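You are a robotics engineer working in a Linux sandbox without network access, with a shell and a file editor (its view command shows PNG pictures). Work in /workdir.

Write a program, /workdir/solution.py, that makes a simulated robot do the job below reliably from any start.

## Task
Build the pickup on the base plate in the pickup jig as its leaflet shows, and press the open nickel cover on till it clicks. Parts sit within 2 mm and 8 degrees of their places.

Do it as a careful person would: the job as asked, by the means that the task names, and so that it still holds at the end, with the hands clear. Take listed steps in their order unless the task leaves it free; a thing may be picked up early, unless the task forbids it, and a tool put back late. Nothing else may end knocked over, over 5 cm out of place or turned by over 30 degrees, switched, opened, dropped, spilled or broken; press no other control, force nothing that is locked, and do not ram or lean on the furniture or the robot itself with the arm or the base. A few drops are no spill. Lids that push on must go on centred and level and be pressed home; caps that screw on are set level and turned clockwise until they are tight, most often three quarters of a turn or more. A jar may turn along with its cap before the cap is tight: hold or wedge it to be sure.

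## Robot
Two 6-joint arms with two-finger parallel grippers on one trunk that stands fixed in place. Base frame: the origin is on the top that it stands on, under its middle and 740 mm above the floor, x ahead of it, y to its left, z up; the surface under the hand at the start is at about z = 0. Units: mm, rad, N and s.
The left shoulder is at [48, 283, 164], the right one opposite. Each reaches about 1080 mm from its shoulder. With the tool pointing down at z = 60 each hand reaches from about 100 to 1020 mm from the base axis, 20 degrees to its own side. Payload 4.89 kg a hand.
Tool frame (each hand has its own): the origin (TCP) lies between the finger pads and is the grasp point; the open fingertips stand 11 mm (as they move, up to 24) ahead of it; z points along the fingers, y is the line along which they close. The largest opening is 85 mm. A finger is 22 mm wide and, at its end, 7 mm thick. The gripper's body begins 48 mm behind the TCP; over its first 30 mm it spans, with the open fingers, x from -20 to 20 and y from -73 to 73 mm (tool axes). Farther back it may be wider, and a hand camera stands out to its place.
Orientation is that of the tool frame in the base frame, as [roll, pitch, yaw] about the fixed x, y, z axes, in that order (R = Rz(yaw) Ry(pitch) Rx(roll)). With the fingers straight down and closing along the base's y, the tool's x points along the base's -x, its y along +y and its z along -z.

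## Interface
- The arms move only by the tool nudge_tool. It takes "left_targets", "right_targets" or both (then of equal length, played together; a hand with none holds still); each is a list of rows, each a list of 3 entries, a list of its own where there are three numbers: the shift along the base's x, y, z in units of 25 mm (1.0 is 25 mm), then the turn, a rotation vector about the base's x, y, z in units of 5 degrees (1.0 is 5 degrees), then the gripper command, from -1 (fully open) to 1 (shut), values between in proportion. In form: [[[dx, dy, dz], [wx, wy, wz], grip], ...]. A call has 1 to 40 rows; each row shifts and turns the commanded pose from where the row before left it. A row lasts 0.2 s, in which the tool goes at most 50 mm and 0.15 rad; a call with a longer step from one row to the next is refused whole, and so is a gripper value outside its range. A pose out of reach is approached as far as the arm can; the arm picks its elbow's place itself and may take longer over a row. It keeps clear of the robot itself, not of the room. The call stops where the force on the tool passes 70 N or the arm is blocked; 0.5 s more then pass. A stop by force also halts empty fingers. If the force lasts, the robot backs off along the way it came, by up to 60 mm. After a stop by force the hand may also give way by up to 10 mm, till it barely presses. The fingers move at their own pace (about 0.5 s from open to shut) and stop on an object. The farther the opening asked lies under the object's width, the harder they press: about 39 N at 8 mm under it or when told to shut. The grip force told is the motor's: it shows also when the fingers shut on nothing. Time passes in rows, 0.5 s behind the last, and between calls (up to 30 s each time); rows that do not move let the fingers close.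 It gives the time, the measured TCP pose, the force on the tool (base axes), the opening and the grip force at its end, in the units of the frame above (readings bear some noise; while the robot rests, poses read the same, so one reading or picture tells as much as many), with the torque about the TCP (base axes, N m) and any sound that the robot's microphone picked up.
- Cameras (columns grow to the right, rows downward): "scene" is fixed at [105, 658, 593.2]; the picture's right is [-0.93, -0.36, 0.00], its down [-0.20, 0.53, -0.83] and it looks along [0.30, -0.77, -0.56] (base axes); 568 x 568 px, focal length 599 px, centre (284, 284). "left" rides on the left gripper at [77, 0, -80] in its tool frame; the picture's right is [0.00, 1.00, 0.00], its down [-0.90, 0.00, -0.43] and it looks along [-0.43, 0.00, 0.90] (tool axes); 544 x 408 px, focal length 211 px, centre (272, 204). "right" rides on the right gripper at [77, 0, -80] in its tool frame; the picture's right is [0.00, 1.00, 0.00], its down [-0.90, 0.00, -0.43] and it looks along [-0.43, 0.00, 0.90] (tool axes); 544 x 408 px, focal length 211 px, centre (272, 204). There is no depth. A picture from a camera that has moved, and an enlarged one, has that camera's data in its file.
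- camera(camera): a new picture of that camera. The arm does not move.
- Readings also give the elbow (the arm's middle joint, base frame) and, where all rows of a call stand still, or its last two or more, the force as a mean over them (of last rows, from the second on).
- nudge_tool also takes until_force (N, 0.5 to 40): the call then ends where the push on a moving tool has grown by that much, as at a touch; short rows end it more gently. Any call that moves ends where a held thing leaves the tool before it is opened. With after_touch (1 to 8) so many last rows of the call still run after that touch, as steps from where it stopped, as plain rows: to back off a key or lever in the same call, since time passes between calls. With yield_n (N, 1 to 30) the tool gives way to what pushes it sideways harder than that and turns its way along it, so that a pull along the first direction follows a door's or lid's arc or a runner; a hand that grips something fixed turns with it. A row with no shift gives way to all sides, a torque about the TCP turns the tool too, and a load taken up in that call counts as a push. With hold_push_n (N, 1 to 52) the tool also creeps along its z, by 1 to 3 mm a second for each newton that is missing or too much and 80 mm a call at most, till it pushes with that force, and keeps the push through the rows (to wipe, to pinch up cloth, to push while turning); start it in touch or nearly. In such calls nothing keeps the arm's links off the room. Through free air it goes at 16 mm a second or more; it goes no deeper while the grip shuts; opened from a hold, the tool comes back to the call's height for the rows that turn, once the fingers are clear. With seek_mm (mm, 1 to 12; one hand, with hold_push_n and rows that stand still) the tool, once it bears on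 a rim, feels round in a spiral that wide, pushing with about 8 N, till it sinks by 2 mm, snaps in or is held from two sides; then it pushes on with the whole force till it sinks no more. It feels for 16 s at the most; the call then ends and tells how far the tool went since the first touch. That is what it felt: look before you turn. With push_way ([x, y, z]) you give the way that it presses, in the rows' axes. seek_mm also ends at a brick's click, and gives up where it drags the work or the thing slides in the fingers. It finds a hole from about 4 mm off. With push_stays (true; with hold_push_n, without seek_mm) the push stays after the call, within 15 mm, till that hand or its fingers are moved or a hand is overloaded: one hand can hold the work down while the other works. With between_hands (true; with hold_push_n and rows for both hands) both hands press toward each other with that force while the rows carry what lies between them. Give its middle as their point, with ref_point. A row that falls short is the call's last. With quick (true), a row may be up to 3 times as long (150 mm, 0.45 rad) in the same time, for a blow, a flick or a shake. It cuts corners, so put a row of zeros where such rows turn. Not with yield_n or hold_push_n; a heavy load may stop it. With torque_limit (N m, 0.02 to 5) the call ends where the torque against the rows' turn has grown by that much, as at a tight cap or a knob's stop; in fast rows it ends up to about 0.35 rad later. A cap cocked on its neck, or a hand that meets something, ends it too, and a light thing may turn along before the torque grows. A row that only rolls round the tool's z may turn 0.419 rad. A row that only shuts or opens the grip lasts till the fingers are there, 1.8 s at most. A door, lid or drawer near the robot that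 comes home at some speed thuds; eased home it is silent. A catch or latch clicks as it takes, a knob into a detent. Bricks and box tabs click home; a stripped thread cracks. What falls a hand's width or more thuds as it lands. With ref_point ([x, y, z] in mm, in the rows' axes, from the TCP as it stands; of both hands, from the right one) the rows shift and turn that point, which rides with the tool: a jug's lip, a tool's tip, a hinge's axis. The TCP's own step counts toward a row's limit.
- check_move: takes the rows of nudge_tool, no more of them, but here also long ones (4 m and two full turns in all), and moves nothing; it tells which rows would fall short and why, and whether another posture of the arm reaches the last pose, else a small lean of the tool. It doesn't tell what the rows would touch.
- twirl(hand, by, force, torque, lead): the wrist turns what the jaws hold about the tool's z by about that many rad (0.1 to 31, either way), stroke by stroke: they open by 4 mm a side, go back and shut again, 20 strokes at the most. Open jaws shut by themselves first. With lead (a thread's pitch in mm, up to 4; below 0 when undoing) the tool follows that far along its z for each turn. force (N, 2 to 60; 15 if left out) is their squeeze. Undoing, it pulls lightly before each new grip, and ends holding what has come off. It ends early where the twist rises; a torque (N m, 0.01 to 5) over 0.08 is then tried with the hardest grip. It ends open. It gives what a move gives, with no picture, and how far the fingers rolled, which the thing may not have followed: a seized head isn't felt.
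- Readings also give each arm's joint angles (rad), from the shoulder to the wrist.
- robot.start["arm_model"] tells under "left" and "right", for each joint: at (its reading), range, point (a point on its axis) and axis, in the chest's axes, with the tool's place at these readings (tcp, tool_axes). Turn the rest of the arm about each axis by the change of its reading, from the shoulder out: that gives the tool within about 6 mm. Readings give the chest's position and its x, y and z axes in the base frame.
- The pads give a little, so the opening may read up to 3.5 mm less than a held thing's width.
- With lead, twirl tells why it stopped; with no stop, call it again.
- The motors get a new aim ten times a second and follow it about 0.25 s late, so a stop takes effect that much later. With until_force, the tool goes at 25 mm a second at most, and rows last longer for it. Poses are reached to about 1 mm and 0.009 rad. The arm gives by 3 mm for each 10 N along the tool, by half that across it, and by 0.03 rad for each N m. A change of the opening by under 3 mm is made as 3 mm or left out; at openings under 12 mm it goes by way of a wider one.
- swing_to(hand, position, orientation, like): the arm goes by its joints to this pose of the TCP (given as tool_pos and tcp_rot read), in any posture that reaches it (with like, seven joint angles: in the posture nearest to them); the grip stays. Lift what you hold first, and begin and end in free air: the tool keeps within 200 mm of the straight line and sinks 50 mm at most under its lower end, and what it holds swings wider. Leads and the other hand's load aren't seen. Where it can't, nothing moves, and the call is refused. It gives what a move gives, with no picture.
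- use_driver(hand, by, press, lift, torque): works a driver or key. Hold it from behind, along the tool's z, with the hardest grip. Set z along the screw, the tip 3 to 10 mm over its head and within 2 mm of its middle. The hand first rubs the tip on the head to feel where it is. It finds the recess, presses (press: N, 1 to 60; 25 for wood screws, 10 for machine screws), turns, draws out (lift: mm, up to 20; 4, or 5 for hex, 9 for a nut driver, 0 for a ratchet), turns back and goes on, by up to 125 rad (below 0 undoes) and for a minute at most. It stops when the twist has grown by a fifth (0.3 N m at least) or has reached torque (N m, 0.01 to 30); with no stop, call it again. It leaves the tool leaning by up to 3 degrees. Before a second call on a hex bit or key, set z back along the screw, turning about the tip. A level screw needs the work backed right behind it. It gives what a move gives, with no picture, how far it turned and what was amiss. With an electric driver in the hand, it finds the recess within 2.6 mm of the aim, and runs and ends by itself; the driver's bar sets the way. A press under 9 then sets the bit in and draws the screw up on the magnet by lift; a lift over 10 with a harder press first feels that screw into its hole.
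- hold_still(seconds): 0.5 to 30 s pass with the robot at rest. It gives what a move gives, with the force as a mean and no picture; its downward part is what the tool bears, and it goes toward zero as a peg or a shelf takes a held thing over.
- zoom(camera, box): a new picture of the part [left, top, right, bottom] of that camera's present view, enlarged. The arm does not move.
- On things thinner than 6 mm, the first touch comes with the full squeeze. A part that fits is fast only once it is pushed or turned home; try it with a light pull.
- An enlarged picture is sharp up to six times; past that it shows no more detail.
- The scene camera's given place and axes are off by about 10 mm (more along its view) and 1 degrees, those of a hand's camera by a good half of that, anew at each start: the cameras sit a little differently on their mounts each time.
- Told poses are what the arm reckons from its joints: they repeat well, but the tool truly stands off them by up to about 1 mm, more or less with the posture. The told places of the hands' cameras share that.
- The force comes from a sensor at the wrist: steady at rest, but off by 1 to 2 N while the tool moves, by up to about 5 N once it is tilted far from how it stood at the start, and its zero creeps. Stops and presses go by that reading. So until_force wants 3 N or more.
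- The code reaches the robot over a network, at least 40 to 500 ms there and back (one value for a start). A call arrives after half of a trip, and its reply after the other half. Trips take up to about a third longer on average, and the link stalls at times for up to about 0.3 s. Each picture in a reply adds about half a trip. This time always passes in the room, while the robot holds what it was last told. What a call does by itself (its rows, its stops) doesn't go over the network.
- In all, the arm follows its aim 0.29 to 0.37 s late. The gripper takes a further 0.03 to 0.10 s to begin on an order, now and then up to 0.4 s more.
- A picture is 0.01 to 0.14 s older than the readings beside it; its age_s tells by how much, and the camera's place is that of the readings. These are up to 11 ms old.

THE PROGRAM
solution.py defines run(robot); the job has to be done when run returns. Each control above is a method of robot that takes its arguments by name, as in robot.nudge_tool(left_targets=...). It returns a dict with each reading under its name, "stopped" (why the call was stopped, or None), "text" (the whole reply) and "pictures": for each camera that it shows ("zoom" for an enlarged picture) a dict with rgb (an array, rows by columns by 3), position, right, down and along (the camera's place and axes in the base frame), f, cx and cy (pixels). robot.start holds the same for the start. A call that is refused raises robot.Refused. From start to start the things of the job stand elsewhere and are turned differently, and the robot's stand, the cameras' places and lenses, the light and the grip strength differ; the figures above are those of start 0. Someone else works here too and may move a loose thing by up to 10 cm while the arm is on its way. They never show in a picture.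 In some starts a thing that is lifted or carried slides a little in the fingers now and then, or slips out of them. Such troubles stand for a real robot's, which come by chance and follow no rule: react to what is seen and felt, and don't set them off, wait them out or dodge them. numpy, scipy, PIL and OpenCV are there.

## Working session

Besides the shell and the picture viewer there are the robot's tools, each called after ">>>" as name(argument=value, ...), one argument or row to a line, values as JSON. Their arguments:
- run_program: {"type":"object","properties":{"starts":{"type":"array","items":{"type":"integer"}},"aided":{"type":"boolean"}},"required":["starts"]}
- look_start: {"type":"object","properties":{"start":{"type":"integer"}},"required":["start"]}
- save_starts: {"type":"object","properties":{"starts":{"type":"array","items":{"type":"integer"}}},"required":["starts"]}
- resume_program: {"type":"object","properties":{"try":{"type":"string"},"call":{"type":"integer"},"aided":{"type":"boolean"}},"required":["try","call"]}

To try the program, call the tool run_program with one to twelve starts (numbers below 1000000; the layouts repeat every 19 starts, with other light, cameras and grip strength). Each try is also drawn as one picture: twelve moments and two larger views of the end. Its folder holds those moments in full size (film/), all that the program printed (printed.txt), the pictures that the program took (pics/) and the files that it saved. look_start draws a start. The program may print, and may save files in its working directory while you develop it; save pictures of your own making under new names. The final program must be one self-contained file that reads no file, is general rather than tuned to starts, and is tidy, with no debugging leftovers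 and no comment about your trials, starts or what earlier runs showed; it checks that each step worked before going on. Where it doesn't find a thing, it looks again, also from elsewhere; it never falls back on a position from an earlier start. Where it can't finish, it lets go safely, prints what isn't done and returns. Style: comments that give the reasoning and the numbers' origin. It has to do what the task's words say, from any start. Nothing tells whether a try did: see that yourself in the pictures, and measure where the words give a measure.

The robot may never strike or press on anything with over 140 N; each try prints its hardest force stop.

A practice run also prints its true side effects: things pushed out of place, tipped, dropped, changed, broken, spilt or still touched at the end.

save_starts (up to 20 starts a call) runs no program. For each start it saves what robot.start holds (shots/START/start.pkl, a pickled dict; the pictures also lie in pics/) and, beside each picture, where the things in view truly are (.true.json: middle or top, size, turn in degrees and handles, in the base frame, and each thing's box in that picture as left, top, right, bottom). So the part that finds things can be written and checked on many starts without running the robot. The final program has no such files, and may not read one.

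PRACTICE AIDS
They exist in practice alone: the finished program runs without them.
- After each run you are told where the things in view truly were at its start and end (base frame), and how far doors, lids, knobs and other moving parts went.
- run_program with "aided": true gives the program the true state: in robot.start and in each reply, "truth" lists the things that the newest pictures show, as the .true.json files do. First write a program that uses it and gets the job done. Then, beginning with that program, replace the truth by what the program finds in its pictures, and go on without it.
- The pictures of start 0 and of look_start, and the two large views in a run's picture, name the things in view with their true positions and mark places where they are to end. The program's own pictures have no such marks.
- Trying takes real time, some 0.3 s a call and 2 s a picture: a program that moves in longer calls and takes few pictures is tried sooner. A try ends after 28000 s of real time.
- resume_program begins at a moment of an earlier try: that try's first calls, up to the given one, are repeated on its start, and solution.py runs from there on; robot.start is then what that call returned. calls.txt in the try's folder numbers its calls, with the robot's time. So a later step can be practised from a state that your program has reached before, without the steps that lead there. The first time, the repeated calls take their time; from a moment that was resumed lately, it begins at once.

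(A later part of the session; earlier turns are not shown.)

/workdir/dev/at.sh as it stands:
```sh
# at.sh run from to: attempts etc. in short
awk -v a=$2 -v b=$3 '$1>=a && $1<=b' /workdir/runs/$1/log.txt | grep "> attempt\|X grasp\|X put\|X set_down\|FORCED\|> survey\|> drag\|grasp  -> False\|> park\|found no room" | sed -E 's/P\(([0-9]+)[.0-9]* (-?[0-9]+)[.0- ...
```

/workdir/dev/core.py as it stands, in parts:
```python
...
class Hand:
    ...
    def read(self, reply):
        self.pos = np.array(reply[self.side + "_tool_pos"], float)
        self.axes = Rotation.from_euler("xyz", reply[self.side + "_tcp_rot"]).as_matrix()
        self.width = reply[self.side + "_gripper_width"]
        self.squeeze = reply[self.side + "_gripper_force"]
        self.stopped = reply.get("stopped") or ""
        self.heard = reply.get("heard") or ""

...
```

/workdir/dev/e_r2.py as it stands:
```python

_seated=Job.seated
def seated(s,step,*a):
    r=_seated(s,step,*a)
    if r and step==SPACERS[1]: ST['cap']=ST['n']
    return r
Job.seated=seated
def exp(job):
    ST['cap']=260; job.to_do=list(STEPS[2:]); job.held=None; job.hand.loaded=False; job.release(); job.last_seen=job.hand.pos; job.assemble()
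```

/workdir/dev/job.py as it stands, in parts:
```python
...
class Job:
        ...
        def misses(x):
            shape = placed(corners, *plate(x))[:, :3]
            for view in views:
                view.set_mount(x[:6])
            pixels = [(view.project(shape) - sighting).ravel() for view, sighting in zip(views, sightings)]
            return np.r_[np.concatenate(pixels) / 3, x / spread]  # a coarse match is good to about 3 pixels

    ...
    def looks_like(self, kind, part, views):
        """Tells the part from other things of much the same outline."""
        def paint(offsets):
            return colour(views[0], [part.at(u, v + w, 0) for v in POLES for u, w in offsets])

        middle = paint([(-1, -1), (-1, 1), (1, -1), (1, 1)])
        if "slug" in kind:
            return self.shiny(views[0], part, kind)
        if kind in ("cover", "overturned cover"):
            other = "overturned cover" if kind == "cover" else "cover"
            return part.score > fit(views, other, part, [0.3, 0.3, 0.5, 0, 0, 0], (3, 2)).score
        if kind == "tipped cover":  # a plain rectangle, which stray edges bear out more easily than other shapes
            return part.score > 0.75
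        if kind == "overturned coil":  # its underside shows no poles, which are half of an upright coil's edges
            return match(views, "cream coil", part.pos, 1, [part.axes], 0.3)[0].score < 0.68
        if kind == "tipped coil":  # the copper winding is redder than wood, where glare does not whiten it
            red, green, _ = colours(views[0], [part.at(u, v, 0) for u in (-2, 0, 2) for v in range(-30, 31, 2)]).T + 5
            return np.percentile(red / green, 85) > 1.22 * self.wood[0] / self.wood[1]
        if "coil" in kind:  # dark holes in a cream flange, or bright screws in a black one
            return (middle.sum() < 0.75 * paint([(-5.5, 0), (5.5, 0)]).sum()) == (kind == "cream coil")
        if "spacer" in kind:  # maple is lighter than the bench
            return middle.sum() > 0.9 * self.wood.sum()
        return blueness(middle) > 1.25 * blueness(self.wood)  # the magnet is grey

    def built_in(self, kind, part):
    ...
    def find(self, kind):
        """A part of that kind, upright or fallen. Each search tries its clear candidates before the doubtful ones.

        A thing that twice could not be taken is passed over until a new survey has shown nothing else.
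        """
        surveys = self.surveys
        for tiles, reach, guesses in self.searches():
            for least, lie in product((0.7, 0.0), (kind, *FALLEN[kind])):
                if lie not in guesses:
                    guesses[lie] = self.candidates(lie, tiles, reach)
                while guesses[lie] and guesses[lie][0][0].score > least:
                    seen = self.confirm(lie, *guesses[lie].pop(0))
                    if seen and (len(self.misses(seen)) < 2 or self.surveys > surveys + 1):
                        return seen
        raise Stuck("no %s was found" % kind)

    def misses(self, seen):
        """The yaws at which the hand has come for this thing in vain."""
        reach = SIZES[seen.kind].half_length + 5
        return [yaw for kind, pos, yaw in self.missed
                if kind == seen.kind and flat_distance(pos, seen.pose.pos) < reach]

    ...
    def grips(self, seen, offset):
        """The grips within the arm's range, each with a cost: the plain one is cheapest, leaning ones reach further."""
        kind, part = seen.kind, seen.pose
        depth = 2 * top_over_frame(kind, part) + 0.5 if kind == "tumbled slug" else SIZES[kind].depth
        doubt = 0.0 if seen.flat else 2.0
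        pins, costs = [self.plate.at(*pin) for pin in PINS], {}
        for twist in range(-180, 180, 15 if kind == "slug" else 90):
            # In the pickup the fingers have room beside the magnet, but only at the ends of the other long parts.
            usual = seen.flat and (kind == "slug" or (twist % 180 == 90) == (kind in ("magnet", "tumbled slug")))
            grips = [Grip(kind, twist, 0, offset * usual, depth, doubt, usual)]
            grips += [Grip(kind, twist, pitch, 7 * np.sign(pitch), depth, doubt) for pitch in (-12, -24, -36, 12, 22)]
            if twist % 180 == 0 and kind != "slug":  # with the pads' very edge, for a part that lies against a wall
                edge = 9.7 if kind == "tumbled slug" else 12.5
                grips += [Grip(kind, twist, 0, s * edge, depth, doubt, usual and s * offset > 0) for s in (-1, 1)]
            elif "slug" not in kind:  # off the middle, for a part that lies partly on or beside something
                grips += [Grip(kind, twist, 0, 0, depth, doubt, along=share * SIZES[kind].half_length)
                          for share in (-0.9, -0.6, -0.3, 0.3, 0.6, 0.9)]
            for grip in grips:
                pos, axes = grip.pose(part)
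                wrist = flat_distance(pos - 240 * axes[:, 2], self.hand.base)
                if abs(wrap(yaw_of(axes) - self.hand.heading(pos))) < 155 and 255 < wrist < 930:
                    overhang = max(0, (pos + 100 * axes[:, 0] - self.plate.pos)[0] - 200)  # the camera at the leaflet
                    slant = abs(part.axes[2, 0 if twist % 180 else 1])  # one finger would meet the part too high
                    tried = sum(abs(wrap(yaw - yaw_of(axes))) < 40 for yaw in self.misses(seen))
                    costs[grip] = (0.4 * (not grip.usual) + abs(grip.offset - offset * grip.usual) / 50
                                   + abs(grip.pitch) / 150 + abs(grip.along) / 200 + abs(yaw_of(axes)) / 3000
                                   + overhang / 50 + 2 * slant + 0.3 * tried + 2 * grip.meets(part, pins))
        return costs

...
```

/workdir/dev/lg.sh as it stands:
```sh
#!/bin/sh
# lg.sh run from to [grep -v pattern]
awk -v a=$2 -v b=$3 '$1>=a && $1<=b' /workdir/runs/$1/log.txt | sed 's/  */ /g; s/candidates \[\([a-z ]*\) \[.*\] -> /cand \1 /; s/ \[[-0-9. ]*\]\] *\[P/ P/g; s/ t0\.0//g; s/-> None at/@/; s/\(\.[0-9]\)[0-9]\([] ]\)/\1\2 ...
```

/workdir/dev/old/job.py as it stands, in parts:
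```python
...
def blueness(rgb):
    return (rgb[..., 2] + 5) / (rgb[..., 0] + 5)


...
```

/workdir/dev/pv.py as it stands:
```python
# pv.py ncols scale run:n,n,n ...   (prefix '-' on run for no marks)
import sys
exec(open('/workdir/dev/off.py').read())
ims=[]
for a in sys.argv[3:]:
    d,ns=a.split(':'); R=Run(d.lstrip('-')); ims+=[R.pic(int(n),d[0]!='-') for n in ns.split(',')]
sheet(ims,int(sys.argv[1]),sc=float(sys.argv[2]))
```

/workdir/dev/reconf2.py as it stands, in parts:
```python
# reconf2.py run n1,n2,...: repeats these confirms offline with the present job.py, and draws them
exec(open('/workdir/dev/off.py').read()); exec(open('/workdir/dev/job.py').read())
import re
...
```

```bash
cd /workdir; python - <<'EOF'
s=open('dev/job.py').read()
def rep(a,b):
    global s
    assert s.count(a)==1,a
    s=s.replace(a,b)
rep('''        if kind == "tipped cover":  # a plain rectangle, which stray edges bear out more easily than other shapes
            return part.score > 0.75
''','''        if kind in ("tipped magnet", "tipped spacer", "tipped cover") and part.score < 0.75:
            return False  # plain rectangles, which stray edges bear out more easily than other shapes
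''')
rep('''        return blueness(middle) > 1.25 * blueness(self.wood)  # the magnet is grey
''','''        return "magnet" not in kind or blueness(middle) > 1.25 * blueness(self.wood)  # the magnet is grey
''')
rep('''2 * slant + 0.3 * tried + 2 * grip''','''2 * slant + tried + 2 * grip''')
rep('''        A thing that twice could not be taken is passed over''','''        A thing that thrice could not be taken is passed over''')
rep('''len(self.misses(seen)) < 2 or''','''len(self.misses(seen)) < 3 or''')
open('dev/job.py','w').write(s)
EOF
awk 'length>120' dev/job.py; sed -i "s/ST\['cap'\]=260/ST['cap']=150/" dev/e_r2.py; python dev/res.py 077_start303 236 dev/e_r2.py
```

```text
(no output)
```

>>> resume_program(
  try="077_start303",
  call=236,
  aided=true,
)

```text
start 303: the program ran to its end; ended at 518 s after 103 calls; force stops 0; side effects: none; picture: runs/084_start303/film.png
truly, at the start (base frame, mm): bar magnet middle [327.0, 48.0, 16.0], turned -79.0 degrees; maple spacer middle [279.0, 52.0, 16.0], turned -89.0 degrees; maple spacer middle [362.0, 50.0, 16.0], turned -90.0 degrees; cream slug coil middle [478.0, -15.0, 6.0], turned -151.0 degrees; black screw coil middle [241.0, -98.0, 6.0], turned 21.0 degrees; pole slug middle [400.0, -211.0, 7.0], turned -148.0 degrees; open nickel cover middle [488.0, -145.0, 9.0], turned -78.0 degrees; pickup leaflet middle [629.0, -100.0, 133.0], turned -90.0 degrees; brass tuner washer middle [400.0, 240.0, 15.0], turned -90.0 degrees; brass tuner washer middle [400.0, 280.0, 15.0], turned -90.0 degrees; brass tuner washer middle [400.0, 320.0, 15.0], turned -90.0 degrees; resonator leaflet middle [629.0, -700.0, 133.0], turned -90.0 degrees; cracked bridge middle [355.0, -450.0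, 8.0], turned -90.0 degrees; ukulele tuner middle [319.0, 218.0, 21.0], turned -90.0 degrees; white bone nut middle [465.0, 375.0, 5.0], turned -90.0 degrees; brass tuner washer middle [400.0, 360.0, 15.0], turned -90.0 degrees
truly, at the end (base frame, mm): bar magnet middle [336.0, -101.0, 28.0], turned 90.0 degrees; maple spacer middle [348.0, -101.0, 28.0], turned 90.0 degrees; maple spacer middle [322.0, -100.0, 28.0], turned 90.0 degrees; cream slug coil middle [478.0, -15.0, 6.0], turned -151.0 degrees; black screw coil middle [241.0, -98.0, 6.0], turned 21.0 degrees; pole slug middle [406.0, -78.0, 7.0], turned 116.0 degrees; pole slug middle [419.0, -102.0, 7.0], turned 160.0 degrees; pole slug middle [400.0, -22.0, 7.0], turned -73.0 degrees; pole slug middle [400.0, -211.0, 7.0], turned -148.0 degrees; open nickel cover middle [488.0, -145.0, 9.0], turned -78.0 degrees; pickup leaflet middle [629.0, -100.0, 133.0], turned -90.0 degrees; pickup base plate middle [341.0, -114.0, 24.0], turned -90.0 degrees
        ^^^^^^^^^^^^^^^^^^^^^^^^^^^^^
RuntimeError: dev cap
 calls 103 t 517.5 retries 2
```

```bash
cd /workdir; cp dev/job.py dev/old/job_c3c.py; cat dev/core.py dev/vis.py dev/job.py dev/log.py dev/e_drop.py > solution.py; python -c "import solution"
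```

```text
(no output)
```

>>> run_program(
  starts=[312,313,314,315,316,317,318,319,320,321,322,323],
  aided=true,
)

```text
start 312: the program ran to its end; ended at 1331 s after 856 calls; force stops 0; side effects: none; picture: runs/085_start312/film.png
truly, at the start (base frame, mm): bar magnet middle [307.0, 52.0, 16.0], turned -90.0 degrees; maple spacer middle [278.0, 50.0, 16.0], turned -90.0 degrees; maple spacer middle [362.0, 50.0, 16.0], turned -90.0 degrees; cream slug coil middle [460.0, -30.0, 6.0], turned 147.0 degrees; black screw coil middle [473.0, -241.0, 6.0], turned -133.0 degrees; pole slug middle [373.0, 2.0, 6.0], turned -61.0 degrees; pole slug middle [402.0, 13.0, 7.0], turned 135.0 degrees; pole slug middle [390.0, -199.0, 7.0], turned 69.0 degrees; open nickel cover middle [446.0, -112.0, 9.0], turned 67.0 degrees; pickup leaflet middle [629.0, -100.0, 133.0], turned -90.0 degrees; cracked bridge middle [355.0, -450.0, 8.0], turned -90.0 degrees; white bone nut middle [465.0, 375.0, 5.0], turned -90.0 degrees; pickup base plate middle [341.0, -113.0, 24.0], turned -90.0 degrees; ukulele tuner middle [319.0, 218.0, 21.0], turned -90.0 degrees; brass thumb screw middle [320.0, -547.0, 62.0], turned -90.0 degrees; ukulele tuner middle [319.0, 268.0, 21.0], turned -90.0 degrees
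truly, at the end (base frame, mm): bar magnet middle [335.0, -101.0, 28.0], turned 90.0 degrees; maple spacer middle [378.0, -100.0, 11.0], turned -35.0 degrees; maple spacer middle [323.0, -101.0, 28.0], turned -90.0 degrees; cream slug coil middle [460.0, -30.0, 6.0], turned 147.0 degrees; black screw coil middle [185.0, -9.0, 6.0], turned -147.0 degrees; pole slug middle [309.0, -21.0, 2.0], turned 177.0 degrees; open nickel cover middle [446.0, -113.0, 9.0], turned 67.0 degrees; pickup base plate middle [341.0, -113.0, 24.0], turned -90.0 degrees; ukulele tuner middle [319.0, 218.0, 21.0], turned -90.0 degrees; brass tuner washer middle [400.0, 240.0, 15.0], turned -90.0 degrees; ukulele tuner middle [319.0, 268.0, 21.0], turned -90.0 degrees; brass tuner washer middle [400.0, 280.0, 15.0], turned -90.0 degrees; tuner nut middle [250.0, 268.0, 3.0], turned -90.0 degrees; brass tuner washer middle [400.0, 320.0, 15.0], turned -90.0 degrees; pickup leaflet middle [629.0, -100.0, 133.0], turned -90.0 degrees; ukulele tuner middle [319.0, 318.0, 21.0], turned -90.0 degrees
        ^^^^^^^^^^^^^^^^^^^^^^^^^^^^^
RuntimeError: dev cap
 calls 856 t 1331.0 retries 6

start 313: the program ran to its end; ended at 1694 s after 864 calls; force stops 0; side effects: none; picture: runs/085_start313/film.png
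truly, at the start (base frame, mm): bar magnet middle [270.0, 200.0, 16.0], turned -90.0 degrees; maple spacer middle [228.0, 200.0, 16.0], turned -90.0 degrees; maple spacer middle [312.0, 200.0, 16.0], turned -90.0 degrees; cream slug coil middle [97.0, 78.0, 6.0], turned 132.0 degrees; black screw coil middle [392.0, 205.0, 6.0], turned 176.0 degrees; pole slug middle [370.0, 104.0, 7.0], turned 176.0 degrees; open nickel cover middle [293.0, 310.0, 9.0], turned -8.0 degrees; pickup leaflet middle [579.0, 50.0, 133.0], turned -90.0 degrees; brass tuner washer middle [350.0, 390.0, 15.0], turned -90.0 degrees; brass tuner washer middle [350.0, 430.0, 15.0], turned -90.0 degrees; brass tuner washer middle [350.0, 470.0, 15.0], turned -90.0 degrees; white bone nut middle [415.0, 525.0, 5.0], turned -90.0 degrees; brass tuner washer middle [350.0, 510.0, 15.0], turned -90.0 degrees; tuner leaflet middle [579.0, 660.0, 133.0], turned -90.0 degrees; ukulele tuner middle [269.0, 368.0, 21.0], turned -90.0 degrees; ukulele tuner middle [269.0, 418.0, 21.0], turned -90.0 degrees
truly, at the end (base frame, mm): bar magnet middle [286.0, 52.0, 28.0], turned 91.0 degrees; maple spacer middle [299.0, 51.0, 28.0], turned -90.0 degrees; maple spacer middle [273.0, 51.0, 28.0], turned 90.0 degrees; cream slug coil middle [146.0, 62.0, 9.0], turned -176.0 degrees; black screw coil middle [294.0, 52.0, 35.0], turned 90.0 degrees; pole slug middle [208.0, -65.0, 7.0], turned -116.0 degrees; pole slug middle [186.0, 4.0, 7.0], turned -157.0 degrees; open nickel cover middle [293.0, 310.0, 9.0], turned -8.0 degrees; ukulele tuner middle [269.0, 368.0, 21.0], turned -90.0 degrees; pickup base plate middle [291.0, 38.0, 24.0], turned -90.0 degrees; tuner nut middle [200.0, 368.0, 3.0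], turned -90.0 degrees; brass tuner washer middle [350.0, 390.0, 15.0], turned -90.0 degrees; ukulele tuner middle [269.0, 418.0, 21.0], turned -90.0 degrees; tuner nut middle [200.0, 418.0, 3.0], turned -90.0 degrees; brass tuner washer middle [350.0, 430.0, 15.0], turned -90.0 degrees; ukulele tuner middle [269.0, 468.0, 21.0], turned -90.0 degrees
        ^^^^^^^^^^^^^^^^^^^^^^^^^^^^^
RuntimeError: dev cap
 calls 864 t 1693.4 retries 17

start 314: the program ran to its end; ended at 1616 s after 995 calls; force stops 0; side effects: none; picture: runs/085_start314/film.png
truly, at the start (base frame, mm): bar magnet middle [307.0, 144.0, 16.0], turned -84.0 degrees; maple spacer middle [278.0, 150.0, 16.0], turned -90.0 degrees; maple spacer middle [362.0, 150.0, 16.0], turned -90.0 degrees; cream slug coil middle [251.0, 2.0, 6.0], turned 109.0 degrees; black screw coil middle [460.0, 198.0, 6.0], turned 129.0 degrees; pole slug middle [430.0, -20.0, 7.0], turned -137.0 degrees; pole slug middle [431.0, 96.0, 7.0], turned 16.0 degrees; open nickel cover middle [170.0, -212.0, 9.0], turned -35.0 degrees; pickup leaflet middle [613.0, -21.0, 133.0], turned -90.0 degrees; tuner leaflet middle [629.0, 610.0, 133.0], turned -90.0 degrees; white bone nut middle [465.0, 475.0, 5.0], turned -90.0 degrees; cracked bridge middle [355.0, -350.0, 8.0], turned -90.0 degrees; brass thumb screw middle [320.0, -447.0, 62.0], turned -90.0 degrees; ukulele tuner middle [319.0, 318.0, 21.0], turned -90.0 degrees; ukulele tuner middle [319.0, 368.0, 21.0], turned -90.0 degrees; ukulele tuner middle [319.0, 418.0, 21.0], turned -90.0 degrees
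truly, at the end (base frame, mm): bar magnet middle [335.0, 0.0, 28.0], turned -90.0 degrees; maple spacer middle [348.0, 0.0, 28.0], turned -90.0 degrees; maple spacer middle [323.0, 0.0, 28.0], turned -90.0 degrees; cream slug coil middle [327.0, 0.0, 35.0], turned 90.0 degrees; black screw coil middle [345.0, 1.0, 35.0], turned 90.0 degrees; pole slug middle [327.0, -15.0, 38.0], turned -136.0 degrees; pole slug middle [327.0, -25.0, 38.0], turned -35.0 degrees; open nickel cover middle [336.0, 0.0, 35.0], turned -90.0 degrees; pickup base plate middle [341.0, -13.0, 24.0], turned -90.0 degrees; pickup leaflet middle [613.0, -21.0, 133.0], turned -90.0 degrees; ukulele tuner middle [319.0, 318.0, 21.0], turned -90.0 degrees; tuner nut middle [250.0, 318.0, 3.0], turned -90.0 degrees; brass tuner washer middle [400.0, 340.0, 15.0], turned -90.0 degrees; cracked bridge middle [355.0, -350.0, 8.0], turned -90.0 degrees; ukulele tuner middle [319.0, 368.0, 21.0], turned -90.0 degrees; tuner nut middle [250.0, 368.0, 3.0], turned -90.0 degrees
 calls 995 t 1615.9 retries 12

start 315: the program ran to its end; ended at 1422 s after 876 calls; force stops 0; side effects: hb screw coil is still touched; picture: runs/085_start315/film.png
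truly, at the start (base frame, mm): bar magnet middle [313.0, 156.0, 16.0], turned -87.0 degrees; maple spacer middle [278.0, 150.0, 16.0], turned -90.0 degrees; maple spacer middle [362.0, 150.0, 16.0], turned -90.0 degrees; cream slug coil middle [503.0, 1.0, 6.0], turned 92.0 degrees; black screw coil middle [214.0, -184.0, 6.0], turned -157.0 degrees; pole slug middle [445.0, -75.0, 7.0], turned -87.0 degrees; open nickel cover middle [234.0, 20.0, 9.0], turned 80.0 degrees; pickup leaflet middle [629.0, 0.0, 133.0], turned -90.0 degrees; brass tuner washer middle [400.0, 340.0, 15.0], turned -90.0 degrees; brass tuner washer middle [400.0, 380.0, 15.0], turned -90.0 degrees; cracked bridge middle [355.0, -350.0, 8.0], turned -90.0 degrees; pickup base plate middle [341.0, -13.0, 24.0], turned -90.0 degrees; brass tuner washer middle [400.0, 420.0, 15.0], turned -90.0 degrees; white bone nut middle [465.0, 475.0, 5.0], turned -90.0 degrees; brass thumb screw middle [320.0, -447.0, 62.0], turned -90.0 degrees; ukulele tuner middle [319.0, 318.0, 21.0], turned -90.0 degrees
truly, at the end (base frame, mm): bar magnet middle [335.0, 0.0, 28.0], turned -91.0 degrees; maple spacer middle [348.0, 0.0, 28.0], turned 90.0 degrees; maple spacer middle [323.0, 0.0, 28.0], turned -90.0 degrees; cream slug coil middle [503.0, 1.0, 6.0], turned 92.0 degrees; black screw coil middle [163.0, -129.0, 9.0], turned 39.0 degrees; open nickel cover middle [234.0, 20.0, 9.0], turned 80.0 degrees; pickup base plate middle [340.0, -14.0, 24.0], turned -90.0 degrees; cracked bridge middle [355.0, -350.0, 8.0], turned -90.0 degrees; brass thumb screw middle [320.0, -447.0, 62.0], turned -90.0 degrees; cover plate middle [320.0, -520.0, 66.0], turned -90.0 degrees
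        ^^^^^^^^^^^^^^^^^^^^^^^^^^^^^
RuntimeError: dev cap
 calls 876 t 1422.0 retries 18

start 316: the program ran to its end; ended at 658 s after 381 calls; force stops 1, the hardest at 70 N; side effects: none; picture: runs/085_start316/film.png
truly, at the start (base frame, mm): bar magnet middle [312.0, 141.0, 16.0], turned -90.0 degrees; maple spacer middle [278.0, 150.0, 16.0], turned -90.0 degrees; maple spacer middle [341.0, 150.0, 16.0], turned -88.0 degrees; cream slug coil middle [230.0, 173.0, 6.0], turned 78.0 degrees; black screw coil middle [184.0, 65.0, 6.0], turned 148.0 degrees; open nickel cover middle [447.0, 182.0, 9.0], turned 115.0 degrees; pickup leaflet middle [629.0, 0.0, 133.0], turned -90.0 degrees; tuner leaflet middle [629.0, 610.0, 133.0], turned -90.0 degrees; white bone nut middle [465.0, 475.0, 5.0], turned -90.0 degrees; pickup base plate middle [341.0, -13.0, 24.0], turned -90.0 degrees; cracked bridge middle [355.0, -350.0, 8.0], turned -90.0 degrees; brass thumb screw middle [320.0, -447.0, 62.0], turned -90.0 degrees
truly, at the end (base frame, mm): bar magnet middle [292.0, 72.0, 2.0], turned -132.0 degrees; maple spacer middle [278.0, 150.0, 16.0], turned -90.0 degrees; maple spacer middle [341.0, 150.0, 16.0], turned -88.0 degrees; cream slug coil middle [230.0, 173.0, 6.0], turned 78.0 degrees; black screw coil middle [184.0, 65.0, 6.0], turned 148.0 degrees; open nickel cover middle [447.0, 182.0, 9.0], turned 115.0 degrees; pickup base plate middle [341.0, -14.0, 24.0], turned -90.0 degrees; ukulele tuner middle [319.0, 318.0, 21.0], turned -90.0 degrees; tuner nut middle [250.0, 318.0, 3.0], turned -90.0 degrees; brass tuner washer middle [400.0, 340.0, 15.0], turned -90.0 degrees; ukulele tuner middle [319.0, 368.0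, 21.0], turned -90.0 degrees; tuner nut middle [250.0, 368.0, 3.0], turned -90.0 degrees; brass tuner washer middle [400.0, 380.0, 15.0], turned -90.0 degrees; ukulele tuner middle [319.0, 418.0, 21.0], turned -90.0 degrees; tuner nut middle [250.0, 418.0, 3.0], turned -90.0 degrees; pickup leaflet middle [629.0, 0.0, 133.0], turned -90.0 degrees
        ^^^^^^^^^^^^^^^^^^^^^^^^^^^^^
RuntimeError: dev cap
 calls 381 t 657.9 retries 6

start 317: the program ran to its end; ended at 1788 s after 1051 calls; force stops 0; side effects: none; picture: runs/085_start317/film.png
truly, at the start (base frame, mm): bar magnet middle [310.0, 42.0, 16.0], turned -94.0 degrees; maple spacer middle [278.0, 50.0, 16.0], turned -90.0 degrees; maple spacer middle [362.0, 50.0, 16.0], turned -90.0 degrees; cream slug coil middle [440.0, -26.0, 6.0], turned -123.0 degrees; black screw coil middle [199.0, -197.0, 6.0], turned 85.0 degrees; pole slug middle [423.0, -199.0, 7.0], turned -180.0 degrees; open nickel cover middle [436.0, -266.0, 9.0], turned 98.0 degrees; pickup leaflet middle [629.0, -100.0, 133.0], turned -90.0 degrees; brass tuner washer middle [400.0, 240.0, 15.0], turned -90.0 degrees; brass tuner washer middle [400.0, 280.0, 15.0], turned -90.0 degrees; brass tuner washer middle [400.0, 320.0, 15.0], turned -90.0 degrees; brass tuner washer middle [400.0, 360.0, 15.0], turned -90.0 degrees; white bone nut middle [465.0, 375.0, 5.0], turned -90.0 degrees; pickup base plate middle [341.0, -113.0, 24.0], turned -90.0 degrees; ukulele tuner middle [319.0, 218.0, 21.0], turned -90.0 degrees; ukulele tuner middle [319.0, 268.0, 21.0], turned -90.0 degrees
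truly, at the end (base frame, mm): bar magnet middle [336.0, -100.0, 28.0], turned 89.0 degrees; maple spacer middle [323.0, -100.0, 28.0], turned 90.0 degrees; maple spacer middle [348.0, -100.0, 28.0], turned 90.0 degrees; cream slug coil middle [327.0, -100.0, 35.0], turned -90.0 degrees; black screw coil middle [345.0, -99.0, 35.0], turned 90.0 degrees; pole slug middle [429.0, 97.0, 7.0], turned -114.0 degrees; pole slug middle [493.0, 53.0, 7.0], turned -53.0 degrees; pole slug middle [394.0, -30.0, 7.0], turned 11.0 degrees; open nickel cover middle [176.0, 35.0, 20.0], turned 6.0 degrees; pickup leaflet middle [629.0, -100.0, 133.0], turned -90.0 degrees; brass tuner washer middle [400.0, 240.0, 15.0], turned -90.0 degrees; brass tuner washer middle [400.0, 280.0, 15.0], turned -90.0 degrees; ukulele tuner middle [319.0, 218.0, 21.0], turned -90.0 degrees; pickup base plate middle [341.0, -113.0, 24.0], turned -90.0 degrees; brass tuner washer middle [400.0, 320.0, 15.0], turned -90.0 degrees; ukulele tuner middle [319.0, 268.0, 21.0], turned -90.0 degrees
        ^^^^^^^^^^^^^^^^^^^^^^^^^^^^^
RuntimeError: dev cap
 calls 1051 t 1788.0 retries 10

start 318: the program ran to its end; ended at 1681 s after 898 calls; force stops 0; side effects: none; picture: runs/085_start318/film.png
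truly, at the start (base frame, mm): bar magnet middle [313.0, 152.0, 16.0], turned -79.0 degrees; maple spacer middle [278.0, 150.0, 16.0], turned -90.0 degrees; maple spacer middle [362.0, 150.0, 16.0], turned -90.0 degrees; cream slug coil middle [251.0, -110.0, 6.0], turned 62.0 degrees; black screw coil middle [185.0, 97.0, 6.0], turned -173.0 degrees; pole slug middle [403.0, -213.0, 7.0], turned -161.0 degrees; open nickel cover middle [473.0, -242.0, 9.0], turned -76.0 degrees; pickup leaflet middle [613.0, 88.0, 133.0], turned -85.0 degrees; resonator leaflet middle [629.0, -600.0, 133.0], turned -90.0 degrees; brass thumb screw middle [320.0, -447.0, 62.0], turned -90.0 degrees; pickup base plate middle [341.0, -13.0, 24.0], turned -90.0 degrees; cover plate middle [320.0, -520.0, 66.0], turned -90.0 degrees; resonator ukulele middle [320.0, -677.0, 39.0], turned -90.0 degrees; cracked bridge middle [355.0, -350.0, 8.0], turned -90.0 degrees; brass tuner washer middle [400.0, 340.0, 15.0], turned -90.0 degrees; brass tuner washer middle [400.0, 380.0, 15.0], turned -90.0 degrees
truly, at the end (base frame, mm): bar magnet middle [336.0, -1.0, 28.0], turned 90.0 degrees; maple spacer middle [349.0, -1.0, 28.0], turned -90.0 degrees; maple spacer middle [323.0, -1.0, 28.0], turned 90.0 degrees; cream slug coil middle [327.0, -1.0, 35.0], turned -90.0 degrees; black screw coil middle [345.0, -1.0, 35.0], turned -90.0 degrees; pole slug middle [327.0, -26.0, 38.0], turned -47.0 degrees; pole slug middle [327.0, -16.0, 38.0], turned 30.0 degrees; open nickel cover middle [336.0, -1.0, 35.0], turned -90.0 degrees; pickup base plate middle [341.0, -14.0, 24.0], turned -90.0 degrees; pickup leaflet middle [613.0, 88.0, 133.0], turned -85.0 degrees; ukulele tuner middle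 [319.0, 318.0, 21.0], turned -90.0 degrees; cracked bridge middle [355.0, -350.0, 8.0], turned -90.0 degrees; ukulele tuner middle [319.0, 368.0, 21.0], turned -90.0 degrees; tuner nut middle [250.0, 368.0, 3.0], turned -90.0 degrees
 calls 898 t 1680.8 retries 8

start 319: the program ran to its end; ended at 1574 s after 995 calls; force stops 0; side effects: none; picture: runs/085_start319/film.png
truly, at the start (base frame, mm): bar magnet middle [322.0, 155.0, 16.0], turned -90.0 degrees; maple spacer middle [278.0, 150.0, 16.0], turned -90.0 degrees; maple spacer middle [362.0, 150.0, 16.0], turned -90.0 degrees; cream slug coil middle [405.0, 27.0, 6.0], turned -83.0 degrees; black screw coil middle [328.0, -263.0, 6.0], turned 146.0 degrees; pole slug middle [390.0, -80.0, 7.0], turned 90.0 degrees; open nickel cover middle [449.0, -63.0, 9.0], turned 41.0 degrees; brass tuner washer middle [400.0, 340.0, 15.0], turned -90.0 degrees; pickup leaflet middle [624.0, -86.0, 133.0], turned -91.0 degrees; brass tuner washer middle [400.0, 380.0, 15.0], turned -90.0 degrees; brass tuner washer middle [400.0, 420.0, 15.0], turned -90.0 degrees; ukulele tuner middle [319.0, 318.0, 21.0], turned -90.0 degrees; ukulele tuner middle [319.0, 368.0, 21.0], turned -90.0 degrees; brass tuner washer middle [400.0, 460.0, 15.0], turned -90.0 degrees; white bone nut middle [465.0, 475.0, 5.0], turned -90.0 degrees; ukulele tuner middle [319.0, 418.0, 21.0], turned -90.0 degrees
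truly, at the end (base frame, mm): bar magnet middle [336.0, -1.0, 28.0], turned 89.0 degrees; maple spacer middle [323.0, -1.0, 28.0], turned 90.0 degrees; maple spacer middle [348.0, -1.0, 28.0], turned -90.0 degrees; cream slug coil middle [326.0, 0.0, 35.0], turned -90.0 degrees; black screw coil middle [344.0, -1.0, 35.0], turned -90.0 degrees; pole slug middle [326.0, -15.0, 38.0], turned 90.0 degrees; pole slug middle [326.0, -25.0, 38.0], turned 157.0 degrees; open nickel cover middle [335.0, 0.0, 35.0], turned 90.0 degrees; pickup base plate middle [341.0, -13.0, 24.0], turned -90.0 degrees; pickup leaflet middle [624.0, -86.0, 133.0], turned -91.0 degrees; ukulele tuner middle [319.0, 318.0, 21.0], turned -90.0 degrees; tuner nut middle [250.0, 318.0, 3.0], turned -90.0 degrees; brass tuner washer middle [400.0, 340.0, 15.0], turned -90.0 degrees; cracked bridge middle [355.0, -350.0, 8.0], turned -90.0 degrees; ukulele tuner middle [319.0, 368.0, 21.0], turned -90.0 degrees; tuner nut middle [250.0, 368.0, 3.0], turned -90.0 degrees
 calls 995 t 1574.1 retries 8

start 320: the program ran to its end; ended at 1976 s after 1051 calls; force stops 0; side effects: hb slug is still touched; picture: runs/085_start320/film.png
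truly, at the start (base frame, mm): bar magnet middle [322.0, 155.0, 16.0], turned -86.0 degrees; maple spacer middle [278.0, 150.0, 16.0], turned -90.0 degrees; maple spacer middle [362.0, 150.0, 16.0], turned -90.0 degrees; cream slug coil middle [233.0, 83.0, 6.0], turned 91.0 degrees; black screw coil middle [216.0, -101.0, 6.0], turned 44.0 degrees; pole slug middle [439.0, 172.0, 7.0], turned 179.0 degrees; open nickel cover middle [438.0, 58.0, 9.0], turned 171.0 degrees; tuner leaflet middle [629.0, 610.0, 133.0], turned -90.0 degrees; white bone nut middle [465.0, 475.0, 5.0], turned -90.0 degrees; pickup leaflet middle [629.0, 0.0, 133.0], turned -90.0 degrees; brass tuner washer middle [400.0, 340.0, 15.0], turned -90.0 degrees; ukulele neck middle [445.0, 712.0, 11.0], turned -90.0 degrees; pickup base plate middle [341.0, -13.0, 24.0], turned -90.0 degrees; ukulele tuner middle [319.0, 318.0, 21.0], turned -90.0 degrees; cracked bridge middle [355.0, -350.0, 8.0], turned -90.0 degrees
truly, at the end (base frame, mm): bar magnet middle [336.0, 0.0, 28.0], turned 90.0 degrees; maple spacer middle [346.0, -1.0, 28.0], turned -90.0 degrees; maple spacer middle [323.0, -1.0, 28.0], turned 90.0 degrees; cream slug coil middle [326.0, -1.0, 35.0], turned -90.0 degrees; black screw coil middle [344.0, 0.0, 35.0], turned 90.0 degrees; pole slug middle [326.0, -16.0, 56.0], turned -100.0 degrees; pole slug middle [326.0, -27.0, 38.0], turned 8.0 degrees; open nickel cover middle [438.0, 58.0, 9.0], turned 171.0 degrees; pickup base plate middle [341.0, -14.0, 24.0], turned -90.0 degrees; pickup leaflet middle [629.0, 0.0, 133.0], turned -90.0 degrees; ukulele tuner middle [319.0, 318.0, 21.0], turned -90.0 degrees; cracked bridge middle [355.0, -350.0, 8.0], turned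 -90.0 degrees; tuner nut middle [250.0, 318.0, 3.0], turned -90.0 degrees; ukulele tuner middle [319.0, 368.0, 21.0], turned -90.0 degrees; tuner nut middle [250.0, 368.0, 3.0], turned -90.0 degrees; brass tuner washer middle [400.0, 380.0, 15.0], turned -90.0 degrees
        ^^^^^^^^^^^^^^^^^^^^^^^^^^^^^
RuntimeError: dev cap
 calls 1051 t 1975.9 retries 15

start 321: the program ran to its end; ended at 1788 s after 1051 calls; force stops 0; side effects: none; picture: runs/085_start321/film.png
truly, at the start (base frame, mm): bar magnet middle [260.0, 104.0, 16.0], turned -90.0 degrees; maple spacer middle [229.0, 100.0, 16.0], turned -89.0 degrees; maple spacer middle [312.0, 100.0, 16.0], turned -90.0 degrees; cream slug coil middle [382.0, 25.0, 6.0], turned 91.0 degrees; black screw coil middle [397.0, -122.0, 6.0], turned -66.0 degrees; pole slug middle [149.0, -190.0, 7.0], turned -168.0 degrees; pole slug middle [264.0, 46.0, 7.0], turned -127.0 degrees; pole slug middle [221.0, -14.0, 7.0], turned -160.0 degrees; pole slug middle [410.0, -57.0, 7.0], turned -130.0 degrees; pole slug middle [419.0, -35.0, 7.0], turned 166.0 degrees; pole slug middle [327.0, -141.0, 7.0], turned -28.0 degrees; open nickel cover middle [144.0, 23.0, 9.0], turned 62.0 degrees; pickup leaflet middle [568.0, -47.0, 133.0], turned -88.0 degrees; brass tuner washer middle [350.0, 290.0, 15.0], turned -90.0 degrees; brass tuner washer middle [350.0, 330.0, 15.0], turned -90.0 degrees; white bone nut middle [415.0, 425.0, 5.0], turned -90.0 degrees
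truly, at the end (base frame, mm): bar magnet middle [285.0, -52.0, 28.0], turned 90.0 degrees; maple spacer middle [299.0, -51.0, 28.0], turned -90.0 degrees; maple spacer middle [273.0, -51.0, 28.0], turned -90.0 degrees; cream slug coil middle [276.0, -51.0, 35.0], turned 90.0 degrees; black screw coil middle [294.0, -51.0, 35.0], turned -90.0 degrees; open nickel cover middle [220.0, -12.0, 15.0], turned 51.0 degrees; cracked bridge middle [305.0, -400.0, 8.0], turned -90.0 degrees; resonator ukulele middle [270.0, -727.0, 39.0], turned -90.0 degrees; pickup base plate middle [291.0, -64.0, 24.0], turned -90.0 degrees; resonator leaflet middle [579.0, -650.0, 133.0], turned -90.0 degrees; pickup leaflet middle [568.0, -47.0, 133.0], turned -88.0 degrees
        ^^^^^^^^^^^^^^^^^^^^^^^^^^^^^
RuntimeError: dev cap
 calls 1051 t 1787.4 retries 17

start 322: the program ran to its end; ended at 1360 s after 913 calls; force stops 0; side effects: none; picture: runs/085_start322/film.png
truly, at the start (base frame, mm): bar magnet middle [327.0, 48.0, 16.0], turned -79.0 degrees; maple spacer middle [279.0, 52.0, 16.0], turned -89.0 degrees; maple spacer middle [362.0, 50.0, 16.0], turned -90.0 degrees; cream slug coil middle [478.0, -15.0, 6.0], turned -151.0 degrees; black screw coil middle [241.0, -98.0, 6.0], turned 21.0 degrees; pole slug middle [406.0, -78.0, 7.0], turned 116.0 degrees; pole slug middle [419.0, -102.0, 7.0], turned 160.0 degrees; pole slug middle [400.0, -22.0, 7.0], turned -73.0 degrees; pole slug middle [400.0, -211.0, 7.0], turned -148.0 degrees; open nickel cover middle [488.0, -145.0, 9.0], turned -78.0 degrees; pickup leaflet middle [629.0, -100.0, 133.0], turned -90.0 degrees; brass tuner washer middle [400.0, 240.0, 15.0], turned -90.0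 degrees; brass tuner washer middle [400.0, 280.0, 15.0], turned -90.0 degrees; brass tuner washer middle [400.0, 320.0, 15.0], turned -90.0 degrees; ukulele tuner middle [319.0, 218.0, 21.0], turned -90.0 degrees; white bone nut middle [465.0, 375.0, 5.0], turned -90.0 degrees
truly, at the end (base frame, mm): bar magnet middle [336.0, -100.0, 28.0], turned -90.0 degrees; maple spacer middle [348.0, -100.0, 28.0], turned -90.0 degrees; maple spacer middle [322.0, -99.0, 28.0], turned 89.0 degrees; cream slug coil middle [326.0, -99.0, 35.0], turned -90.0 degrees; black screw coil middle [344.0, -98.0, 35.0], turned 89.0 degrees; pole slug middle [325.0, -113.0, 38.0], turned -132.0 degrees; pole slug middle [325.0, -123.0, 38.0], turned -148.0 degrees; open nickel cover middle [335.0, -99.0, 35.0], turned -90.0 degrees; pickup base plate middle [341.0, -112.0, 24.0], turned -90.0 degrees; pickup leaflet middle [629.0, -100.0, 133.0], turned -90.0 degrees; ukulele tuner middle [319.0, 218.0, 21.0], turned -90.0 degrees; tuner nut middle [250.0, 218.0, 3.0], turned -90.0 degrees; brass tuner washer middle [400.0, 240.0, 15.0], turned -90.0 degrees; cracked bridge middle [355.0, -450.0, 8.0], turned -90.0 degrees; ukulele tuner middle [319.0, 268.0, 21.0], turned -90.0 degrees; tuner nut middle [250.0, 268.0, 3.0], turned -90.0 degrees
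 calls 913 t 1359.6 retries 10

start 323: the program ran to its end; ended at 1162 s after 691 calls; force stops 0; side effects: none; picture: runs/085_start323/film.png
truly, at the start (base frame, mm): bar magnet middle [306.0, 158.0, 16.0], turned -92.0 degrees; maple spacer middle [278.0, 150.0, 16.0], turned -90.0 degrees; maple spacer middle [362.0, 150.0, 16.0], turned -90.0 degrees; cream slug coil middle [454.0, -200.0, 6.0], turned -1.0 degrees; black screw coil middle [205.0, -15.0, 6.0], turned -102.0 degrees; pole slug middle [250.0, 25.0, 7.0], turned -124.0 degrees; pole slug middle [307.0, 235.0, 7.0], turned 97.0 degrees; pole slug middle [268.0, -35.0, 7.0], turned 145.0 degrees; pole slug middle [506.0, -127.0, 7.0], turned -170.0 degrees; pole slug middle [439.0, -125.0, 7.0], turned 94.0 degrees; open nickel cover middle [457.0, -32.0, 9.0], turned 16.0 degrees; tuner leaflet middle [629.0, 610.0, 133.0], turned -90.0 degrees; pickup leaflet middle [629.0, 0.0, 133.0], turned -90.0 degrees; white bone nut middle [465.0, 475.0, 5.0], turned -90.0 degrees; cracked bridge middle [355.0, -350.0, 8.0], turned -90.0 degrees; brass thumb screw middle [320.0, -447.0, 62.0], turned -90.0 degrees
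truly, at the end (base frame, mm): bar magnet middle [335.0, 0.0, 28.0], turned 89.0 degrees; maple spacer middle [348.0, -2.0, 28.0], turned 90.0 degrees; maple spacer middle [322.0, -2.0, 28.0], turned 90.0 degrees; cream slug coil middle [454.0, -200.0, 6.0], turned -1.0 degrees; black screw coil middle [445.0, 58.0, 6.0], turned -118.0 degrees; pole slug middle [506.0, -127.0, 7.0], turned -170.0 degrees; open nickel cover middle [459.0, -32.0, 9.0], turned 16.0 degrees; pickup base plate middle [340.0, -14.0, 24.0], turned -90.0 degrees; pickup leaflet middle [629.0, 0.0, 133.0], turned -90.0 degrees; ukulele tuner middle [319.0, 318.0, 21.0], turned -90.0 degrees; tuner nut middle [250.0, 318.0, 3.0], turned -90.0 degrees; brass tuner washer middle [400.0, 340.0, 15.0], turned -90.0 degrees; cracked bridge middle [355.0, -350.0, 8.0], turned -90.0 degrees; ukulele tuner middle [319.0, 368.0, 21.0], turned -90.0 degrees; tuner nut middle [250.0, 368.0, 3.0], turned -90.0 degrees; ukulele tuner middle [319.0, 418.0, 21.0], turned -90.0 degrees
        ^^^^^^^^^^^^^^^^^^^^^^^^^^^^^
RuntimeError: dev cap
 calls 691 t 1161.9 retries 9
```

```bash
cd /workdir; for a in "312 470 860" "313 480 870" "315 490 880" "316 0 390" "323 300 700"; do set -- $a; echo "== $1"; W=1700 sh dev/at.sh 085_start$1 $2 $3; done; grep -n "!!" runs/085_start316/log.txt | cut -c1-220
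```

```text
== 312
 483 A black coil 473,-241,11 y-43 t0 True; 500 DROP [37.91 0.32 61.71]; 501 X put Lost('forced'); 512 A black coil 374,-99,20 y-2 t0 False; 523 > park [0]; 541 A black coil 225,-78,11 y-56 t0 True; 557 > park [0]; 568 A spacer 325,-98,30 y-0 t0 True; 584 > park [0]; 584 SURV; 613 A magnet 337,-98,30 y-0 t0 True; 624 blk; 636 blk; 648 blk; 660 blk; 672 blk; 684 blk; 696 > park [0]; 696 SURV; 732 A magnet 191,-18,4 y33 t0 True; 739 X grasp magnet is no longer there'); 751 A magnet 221,49,4 y31 t0 True; 785 A spacer 181,-171,4 y-65 t0 True; 821 A black coil 225,-77,11 y-57 t0 True; 837 > park [0];

== 313
 491 A cream coil 97,77,11 y42 t0 True; 511 DROP [18.13 -0.21 45.06]; 512 X put Lost('forced'); 535 A overturned coil 277,51,37 y-0 t24 False; 535 SURV; 563 X grasp overturned coil is no longer there'); 610 A tipped coil 351,49,17 y-9 t0 True; 610 SURV; 685 A overturned coil 277,51,39 y-0 t24 False; 685 SURV; 717 X grasp overturned coil is no longer there'); 740 A overturned coil 277,50,38 y-0 t24 False; 740 SURV; 772 X grasp overturned coil is no longer there'); 847 A tipped coil 147,61,17 y-86 t0 True; 847 SURV;

== 315
 499 A black coil 214,-184,11 y-67 t0 True; 519 DROP [25.82 0.55 43.59]; 520 X put Lost('forced'); 547 A overturned coil 337,-1,25 y0 t6 False; 547 SURV; 571 X grasp overturned coil is no longer there'); 610 A tipped coil 435,25,18 y36 t0 True; 610 SURV; 657 A tipped coil 227,-81,18 y78 t0 True; 684 A overturned coil 225,-86,11 y77 t0 True; 711 A tipped coil 224,-90,13 y77 t2 False; 711 SURV; 758 A tipped coil 157,-121,18 y-51 t0 True; 785 A overturned coil 157,-122,11 y-49 t0 True; 812 A tipped coil 160,-131,18 y-50 t26 False; 812 SURV; 836 X grasp tipped coil is no longer there'); 847 A tipped coil 163,-128,18 y-51 t0 True; 847 SURV;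 876 X grasp RuntimeError('dev cap');

== 316
 41 SURV; 63 A magnet 313,140,18 y0 t0 True; 77 DROP [-13.80 65.24 68.27]; 78 X put Lost('forced'); 89 A magnet 320,69,12 y-40 t13 False; 100 blk; 112 blk; 124 X grasp fingers did not close on the magnet'); 136 A magnet 321,71,12 y-41 t12 False; 147 blk; 147 DRAG; 158 X take fingers found no room round the magnet'); 170 A magnet 293,71,4 y-42 t0 True; 181 blk; 193 blk; 205 blk; 217 blk; 217 DRAG; 228 X take fingers found no room round the magnet'); 240 A magnet 293,71,4 y-42 t0 True; 251 blk; 263 blk; 275 blk; 287 blk; 287 DRAG; 298 X take fingers found no room round the magnet');

== 323
 318 A black coil 204,-15,11 y-11 t0 True; 332 DROP [24.28 -0.97 68.87]; 333 X put Lost('forced'); 364 A tipped coil 405,-17,18 y24 t0 True; 364 SURV; 394 blk; 423 A tipped coil 161,68,14 y-67 t2 False; 423 SURV; 470 A tipped coil 222,-100,33 y76 t21 False; 470 SURV; 494 X grasp tipped coil is no longer there'); 505 A tipped coil 224,-100,18 y76 t0 True; 505 SURV; 552 A tipped coil 183,-241,18 y-7 t0 True; 579 A black coil 188,-241,11 y-9 t0 True; 595 > park [0]; 640 SURV; 666 A spacer 319,-0,30 y-7 t0 True;

22:  77   !! FORCED DROP [-13.80 65.24 68.27] R(y-89.4 t0.2)
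```

```bash
cd /workdir; W=150 sh dev/lg.sh 085_start316 78 300 "confirm\|cand \|match\|seated\|X take\|open_to\|-> -\?0\.[0-9] at\|> False" | head -70; python dev/pv.py 3 0.7 -085_start316:87,168,220 2>&1 | tail -1
```

```text
 78 X put Lost('forced')
 89 > attempt [magnet(0, 0) [magnet P(320.5 69.8 12.8 y-40.9 t13.6 s0.87) V87 False]] t=145
 90 > grasp [G(90,0,0,a28) P(320.5 69.8 12.8 y-40.9 t13.6 s0.87)] t=145
 98 lower [[337.9 90.7 24.0]] -> 6.0 at [337.9 91.0 30.1] F [-0.2 -0.5 0.9] w 21.6 q 0.0 STOP
 101 > grasp [G(90,0,0,a19) P(320.5 69.8 12.8 y-40.9 t13.6 s0.87)] t=167
 110 lower [[331.9 83.9 26.2]] -> 7.5 at [332.7 84.1 33.8] F [-0.1 -0.4 0.9] w 21.6 q 0.0 STOP
 113 > grasp [G(0,0,-12) P(320.5 69.8 12.8 y-40.9 t13.6 s0.87)] t=184
 124 X grasp Lost('the fingers did not close on the magnet')
 136 > attempt [magnet(0, 0) [magnet P(321.1 71.8 12.1 y-41.5 t12.5 s0.86) V134 False]] t=219
 137 > grasp [G(90,0,0,a28) P(321.1 71.8 12.1 y-41.5 t12.5 s0.86)] t=219
 145 lower [[338.7 92.7 23.8]] -> 6.3 at [338.4 92.9 30.2] F [0.3 -0.9 1.1] w 21.6 q 0.1 STOP
 147 > drag [[magnet P(321.1 71.8 12.1 y-41.5 t12.5 s0.86) V134 False]] t=240
 155 move [0.4 0.0 -48.1] went [0.3 0.0 -48.4] F [-0.1 -1.0 0.4] 
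 156 move [0.1 0.0 -17.7] went [0.0 -0.4 -12.2] F [0.2 -1.0 0.9] stopped in row 13 (left hand): the force on the tool changed
 156 lower [[325.1 83.9 29.0]] -> 5.5 at [325.0 83.5 34.6] F [0.2 -1.0 0.9] w 0.0 q 28.2 STOP
 157 move [0.1 0.3 -2.4] went [0.0 0.0 0.0] F [-1.0 0.3 5.9] 
 158 move [-49.9 0.2 -0.4] went [-49.4 0.2 -2.0] F [0.4 -0.8 0.4] 
 170 > attempt [magnet(0, 0) [magnet P(293.3 71.4 4.5 y-42.3 s0.67) V168 True]] t=277
 171 > grasp [G(90,0,0,a28) P(293.3 71.4 4.5 y-42.3 s0.67)] t=277
 179 lower [[311.5 92.3 24.1]] -> 6.0 at [311.5 91.3 30.2] F [0.0 -1.2 1.2] w 22.1 q 0.0 STOP
 182 > grasp [G(90,0,0,a-28) P(293.3 71.4 4.5 y-42.3 s0.67)] t=298
 191 lower [[273.9 51.0 24.1]] -> 8.0 at [274.4 50.9 32.2] F [0.5 -0.9 0.8] w 22.1 q 0.0 STOP
 194 > grasp [G(90,0,0,a19) P(293.3 71.4 4.5 y-42.3 s0.67)] t=315
 203 lower [[305.2 85.3 24.1]] -> 7.8 at [306.0 85.1 32.0] F [1.0 0.0 0.3] w 22.1 q 0.0 STOP
 206 > grasp [G(90,0,0) P(293.3 71.4 4.5 y-42.3 s0.67)] t=332
 212 lower [[293.0 71.4 37.5]] -> 1.1 at [293.7 71.7 38.7] F [0.3 -0.8 -0.1] w 22.1 q 0.1 
 215 lower [[292.4 71.5 24.1]] -> 9.9 at [293.1 71.7 34.1] F [0.3 -0.3 0.8] w 22.1 q 0.1 STOP
 217 > drag [[magnet P(293.3 71.4 4.5 y-42.3 s0.67) V168 True]] t=349
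 225 move [0.4 -0.7 -53.3] went [0.4 -0.6 -53.8] F [0.1 -0.8 0.3] 
 226 move [0.0 -0.1 -17.5] went [0.3 -0.4 -7.7] F [0.7 -0.8 0.7] stopped in row 9 (left hand): the force on the tool changed 
 226 lower [[289.6 74.8 24.2]] -> 9.8 at [289.9 74.6 34.1] F [0.7 -0.8 0.7] w 0.0 q 28.0 STOP
 227 move [-0.1 0.2 -2.4] went [-0.1 0.1 0.0] F [-0.9 0.6 5.9] 
 228 move [-25.0 -43.2 -0.4] went [-3.2 -4.1 -0.1] F [0.6 0.4 1.4] stopped in row 3 (left hand): the force on the tool passed i
 240 > attempt [magnet(0, 0) [magnet P(293.4 71.6 4.5 y-42.2 s0.67) V238 True]] t=383
 241 > grasp [G(90,0,0,a28) P(293.4 71.6 4.5 y-42.2 s0.67)] t=383
 249 lower [[311.8 92.2 24.1]] -> 6.1 at [311.7 91.9 30.3] F [0.2 -0.6 0.5] w 21.2 q 0.5 STOP
 252 > grasp [G(90,0,0,a-28) P(293.4 71.6 4.5 y-42.2 s0.67)] t=405
 258 lower [[274.1 51.0 37.5]] -> 1.0 at [274.9 50.9 38.6] F [0.4 -0.6 0.4] w 21.2 q 0.0 
 261 lower [[273.8 50.8 24.1]] -> 3.6 at [274.2 50.8 27.8] F [0.2 -0.3 0.9] w 21.2 q 0.0 STOP
 264 > grasp [G(90,0,0,a19) P(293.4 71.6 4.5 y-42.2 s0.67)] t=423
 273 lower [[305.1 85.4 24.1]] -> 5.7 at [305.2 86.1 29.9] F [0.3 -0.3 0.9] w 21.2 q 0.9 STOP
 276 > grasp [G(90,0,0) P(293.4 71.6 4.5 y-42.2 s0.67)] t=441
 285 lower [[292.8 71.5 24.1]] -> 10.0 at [293.3 71.8 34.2] F [0.4 -0.4 0.6] w 21.2 q 0.2 STOP
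 287 > drag [[magnet P(293.4 71.6 4.5 y-42.2 s0.67) V238 True]] t=459
 295 move [0.4 -0.8 -52.6] went [0.9 -0.5 -53.4] F [0.2 -0.7 0.5] 
 296 move [-0.4 -0.3 -17.2] went [-0.4 0.0 -7.6] F [0.2 -0.4 1.1] stopped in row 9 (left hand): the force on the tool changed 
 296 lower [[289.7 75.0 24.2]] -> 9.6 at [289.8 75.4 33.9] F [0.2 -0.4 1.1] w 0.0 q 26.9 STOP
 297 move [-0.0 -0.3 -2.4] went [0.0 0.0 -0.1] F [-1.0 1.0 6.1] 
 298 move [-43.3 24.7 -0.4] went [-43.0 25.0 -2.1] F [0.5 -0.6 0.2] 
```

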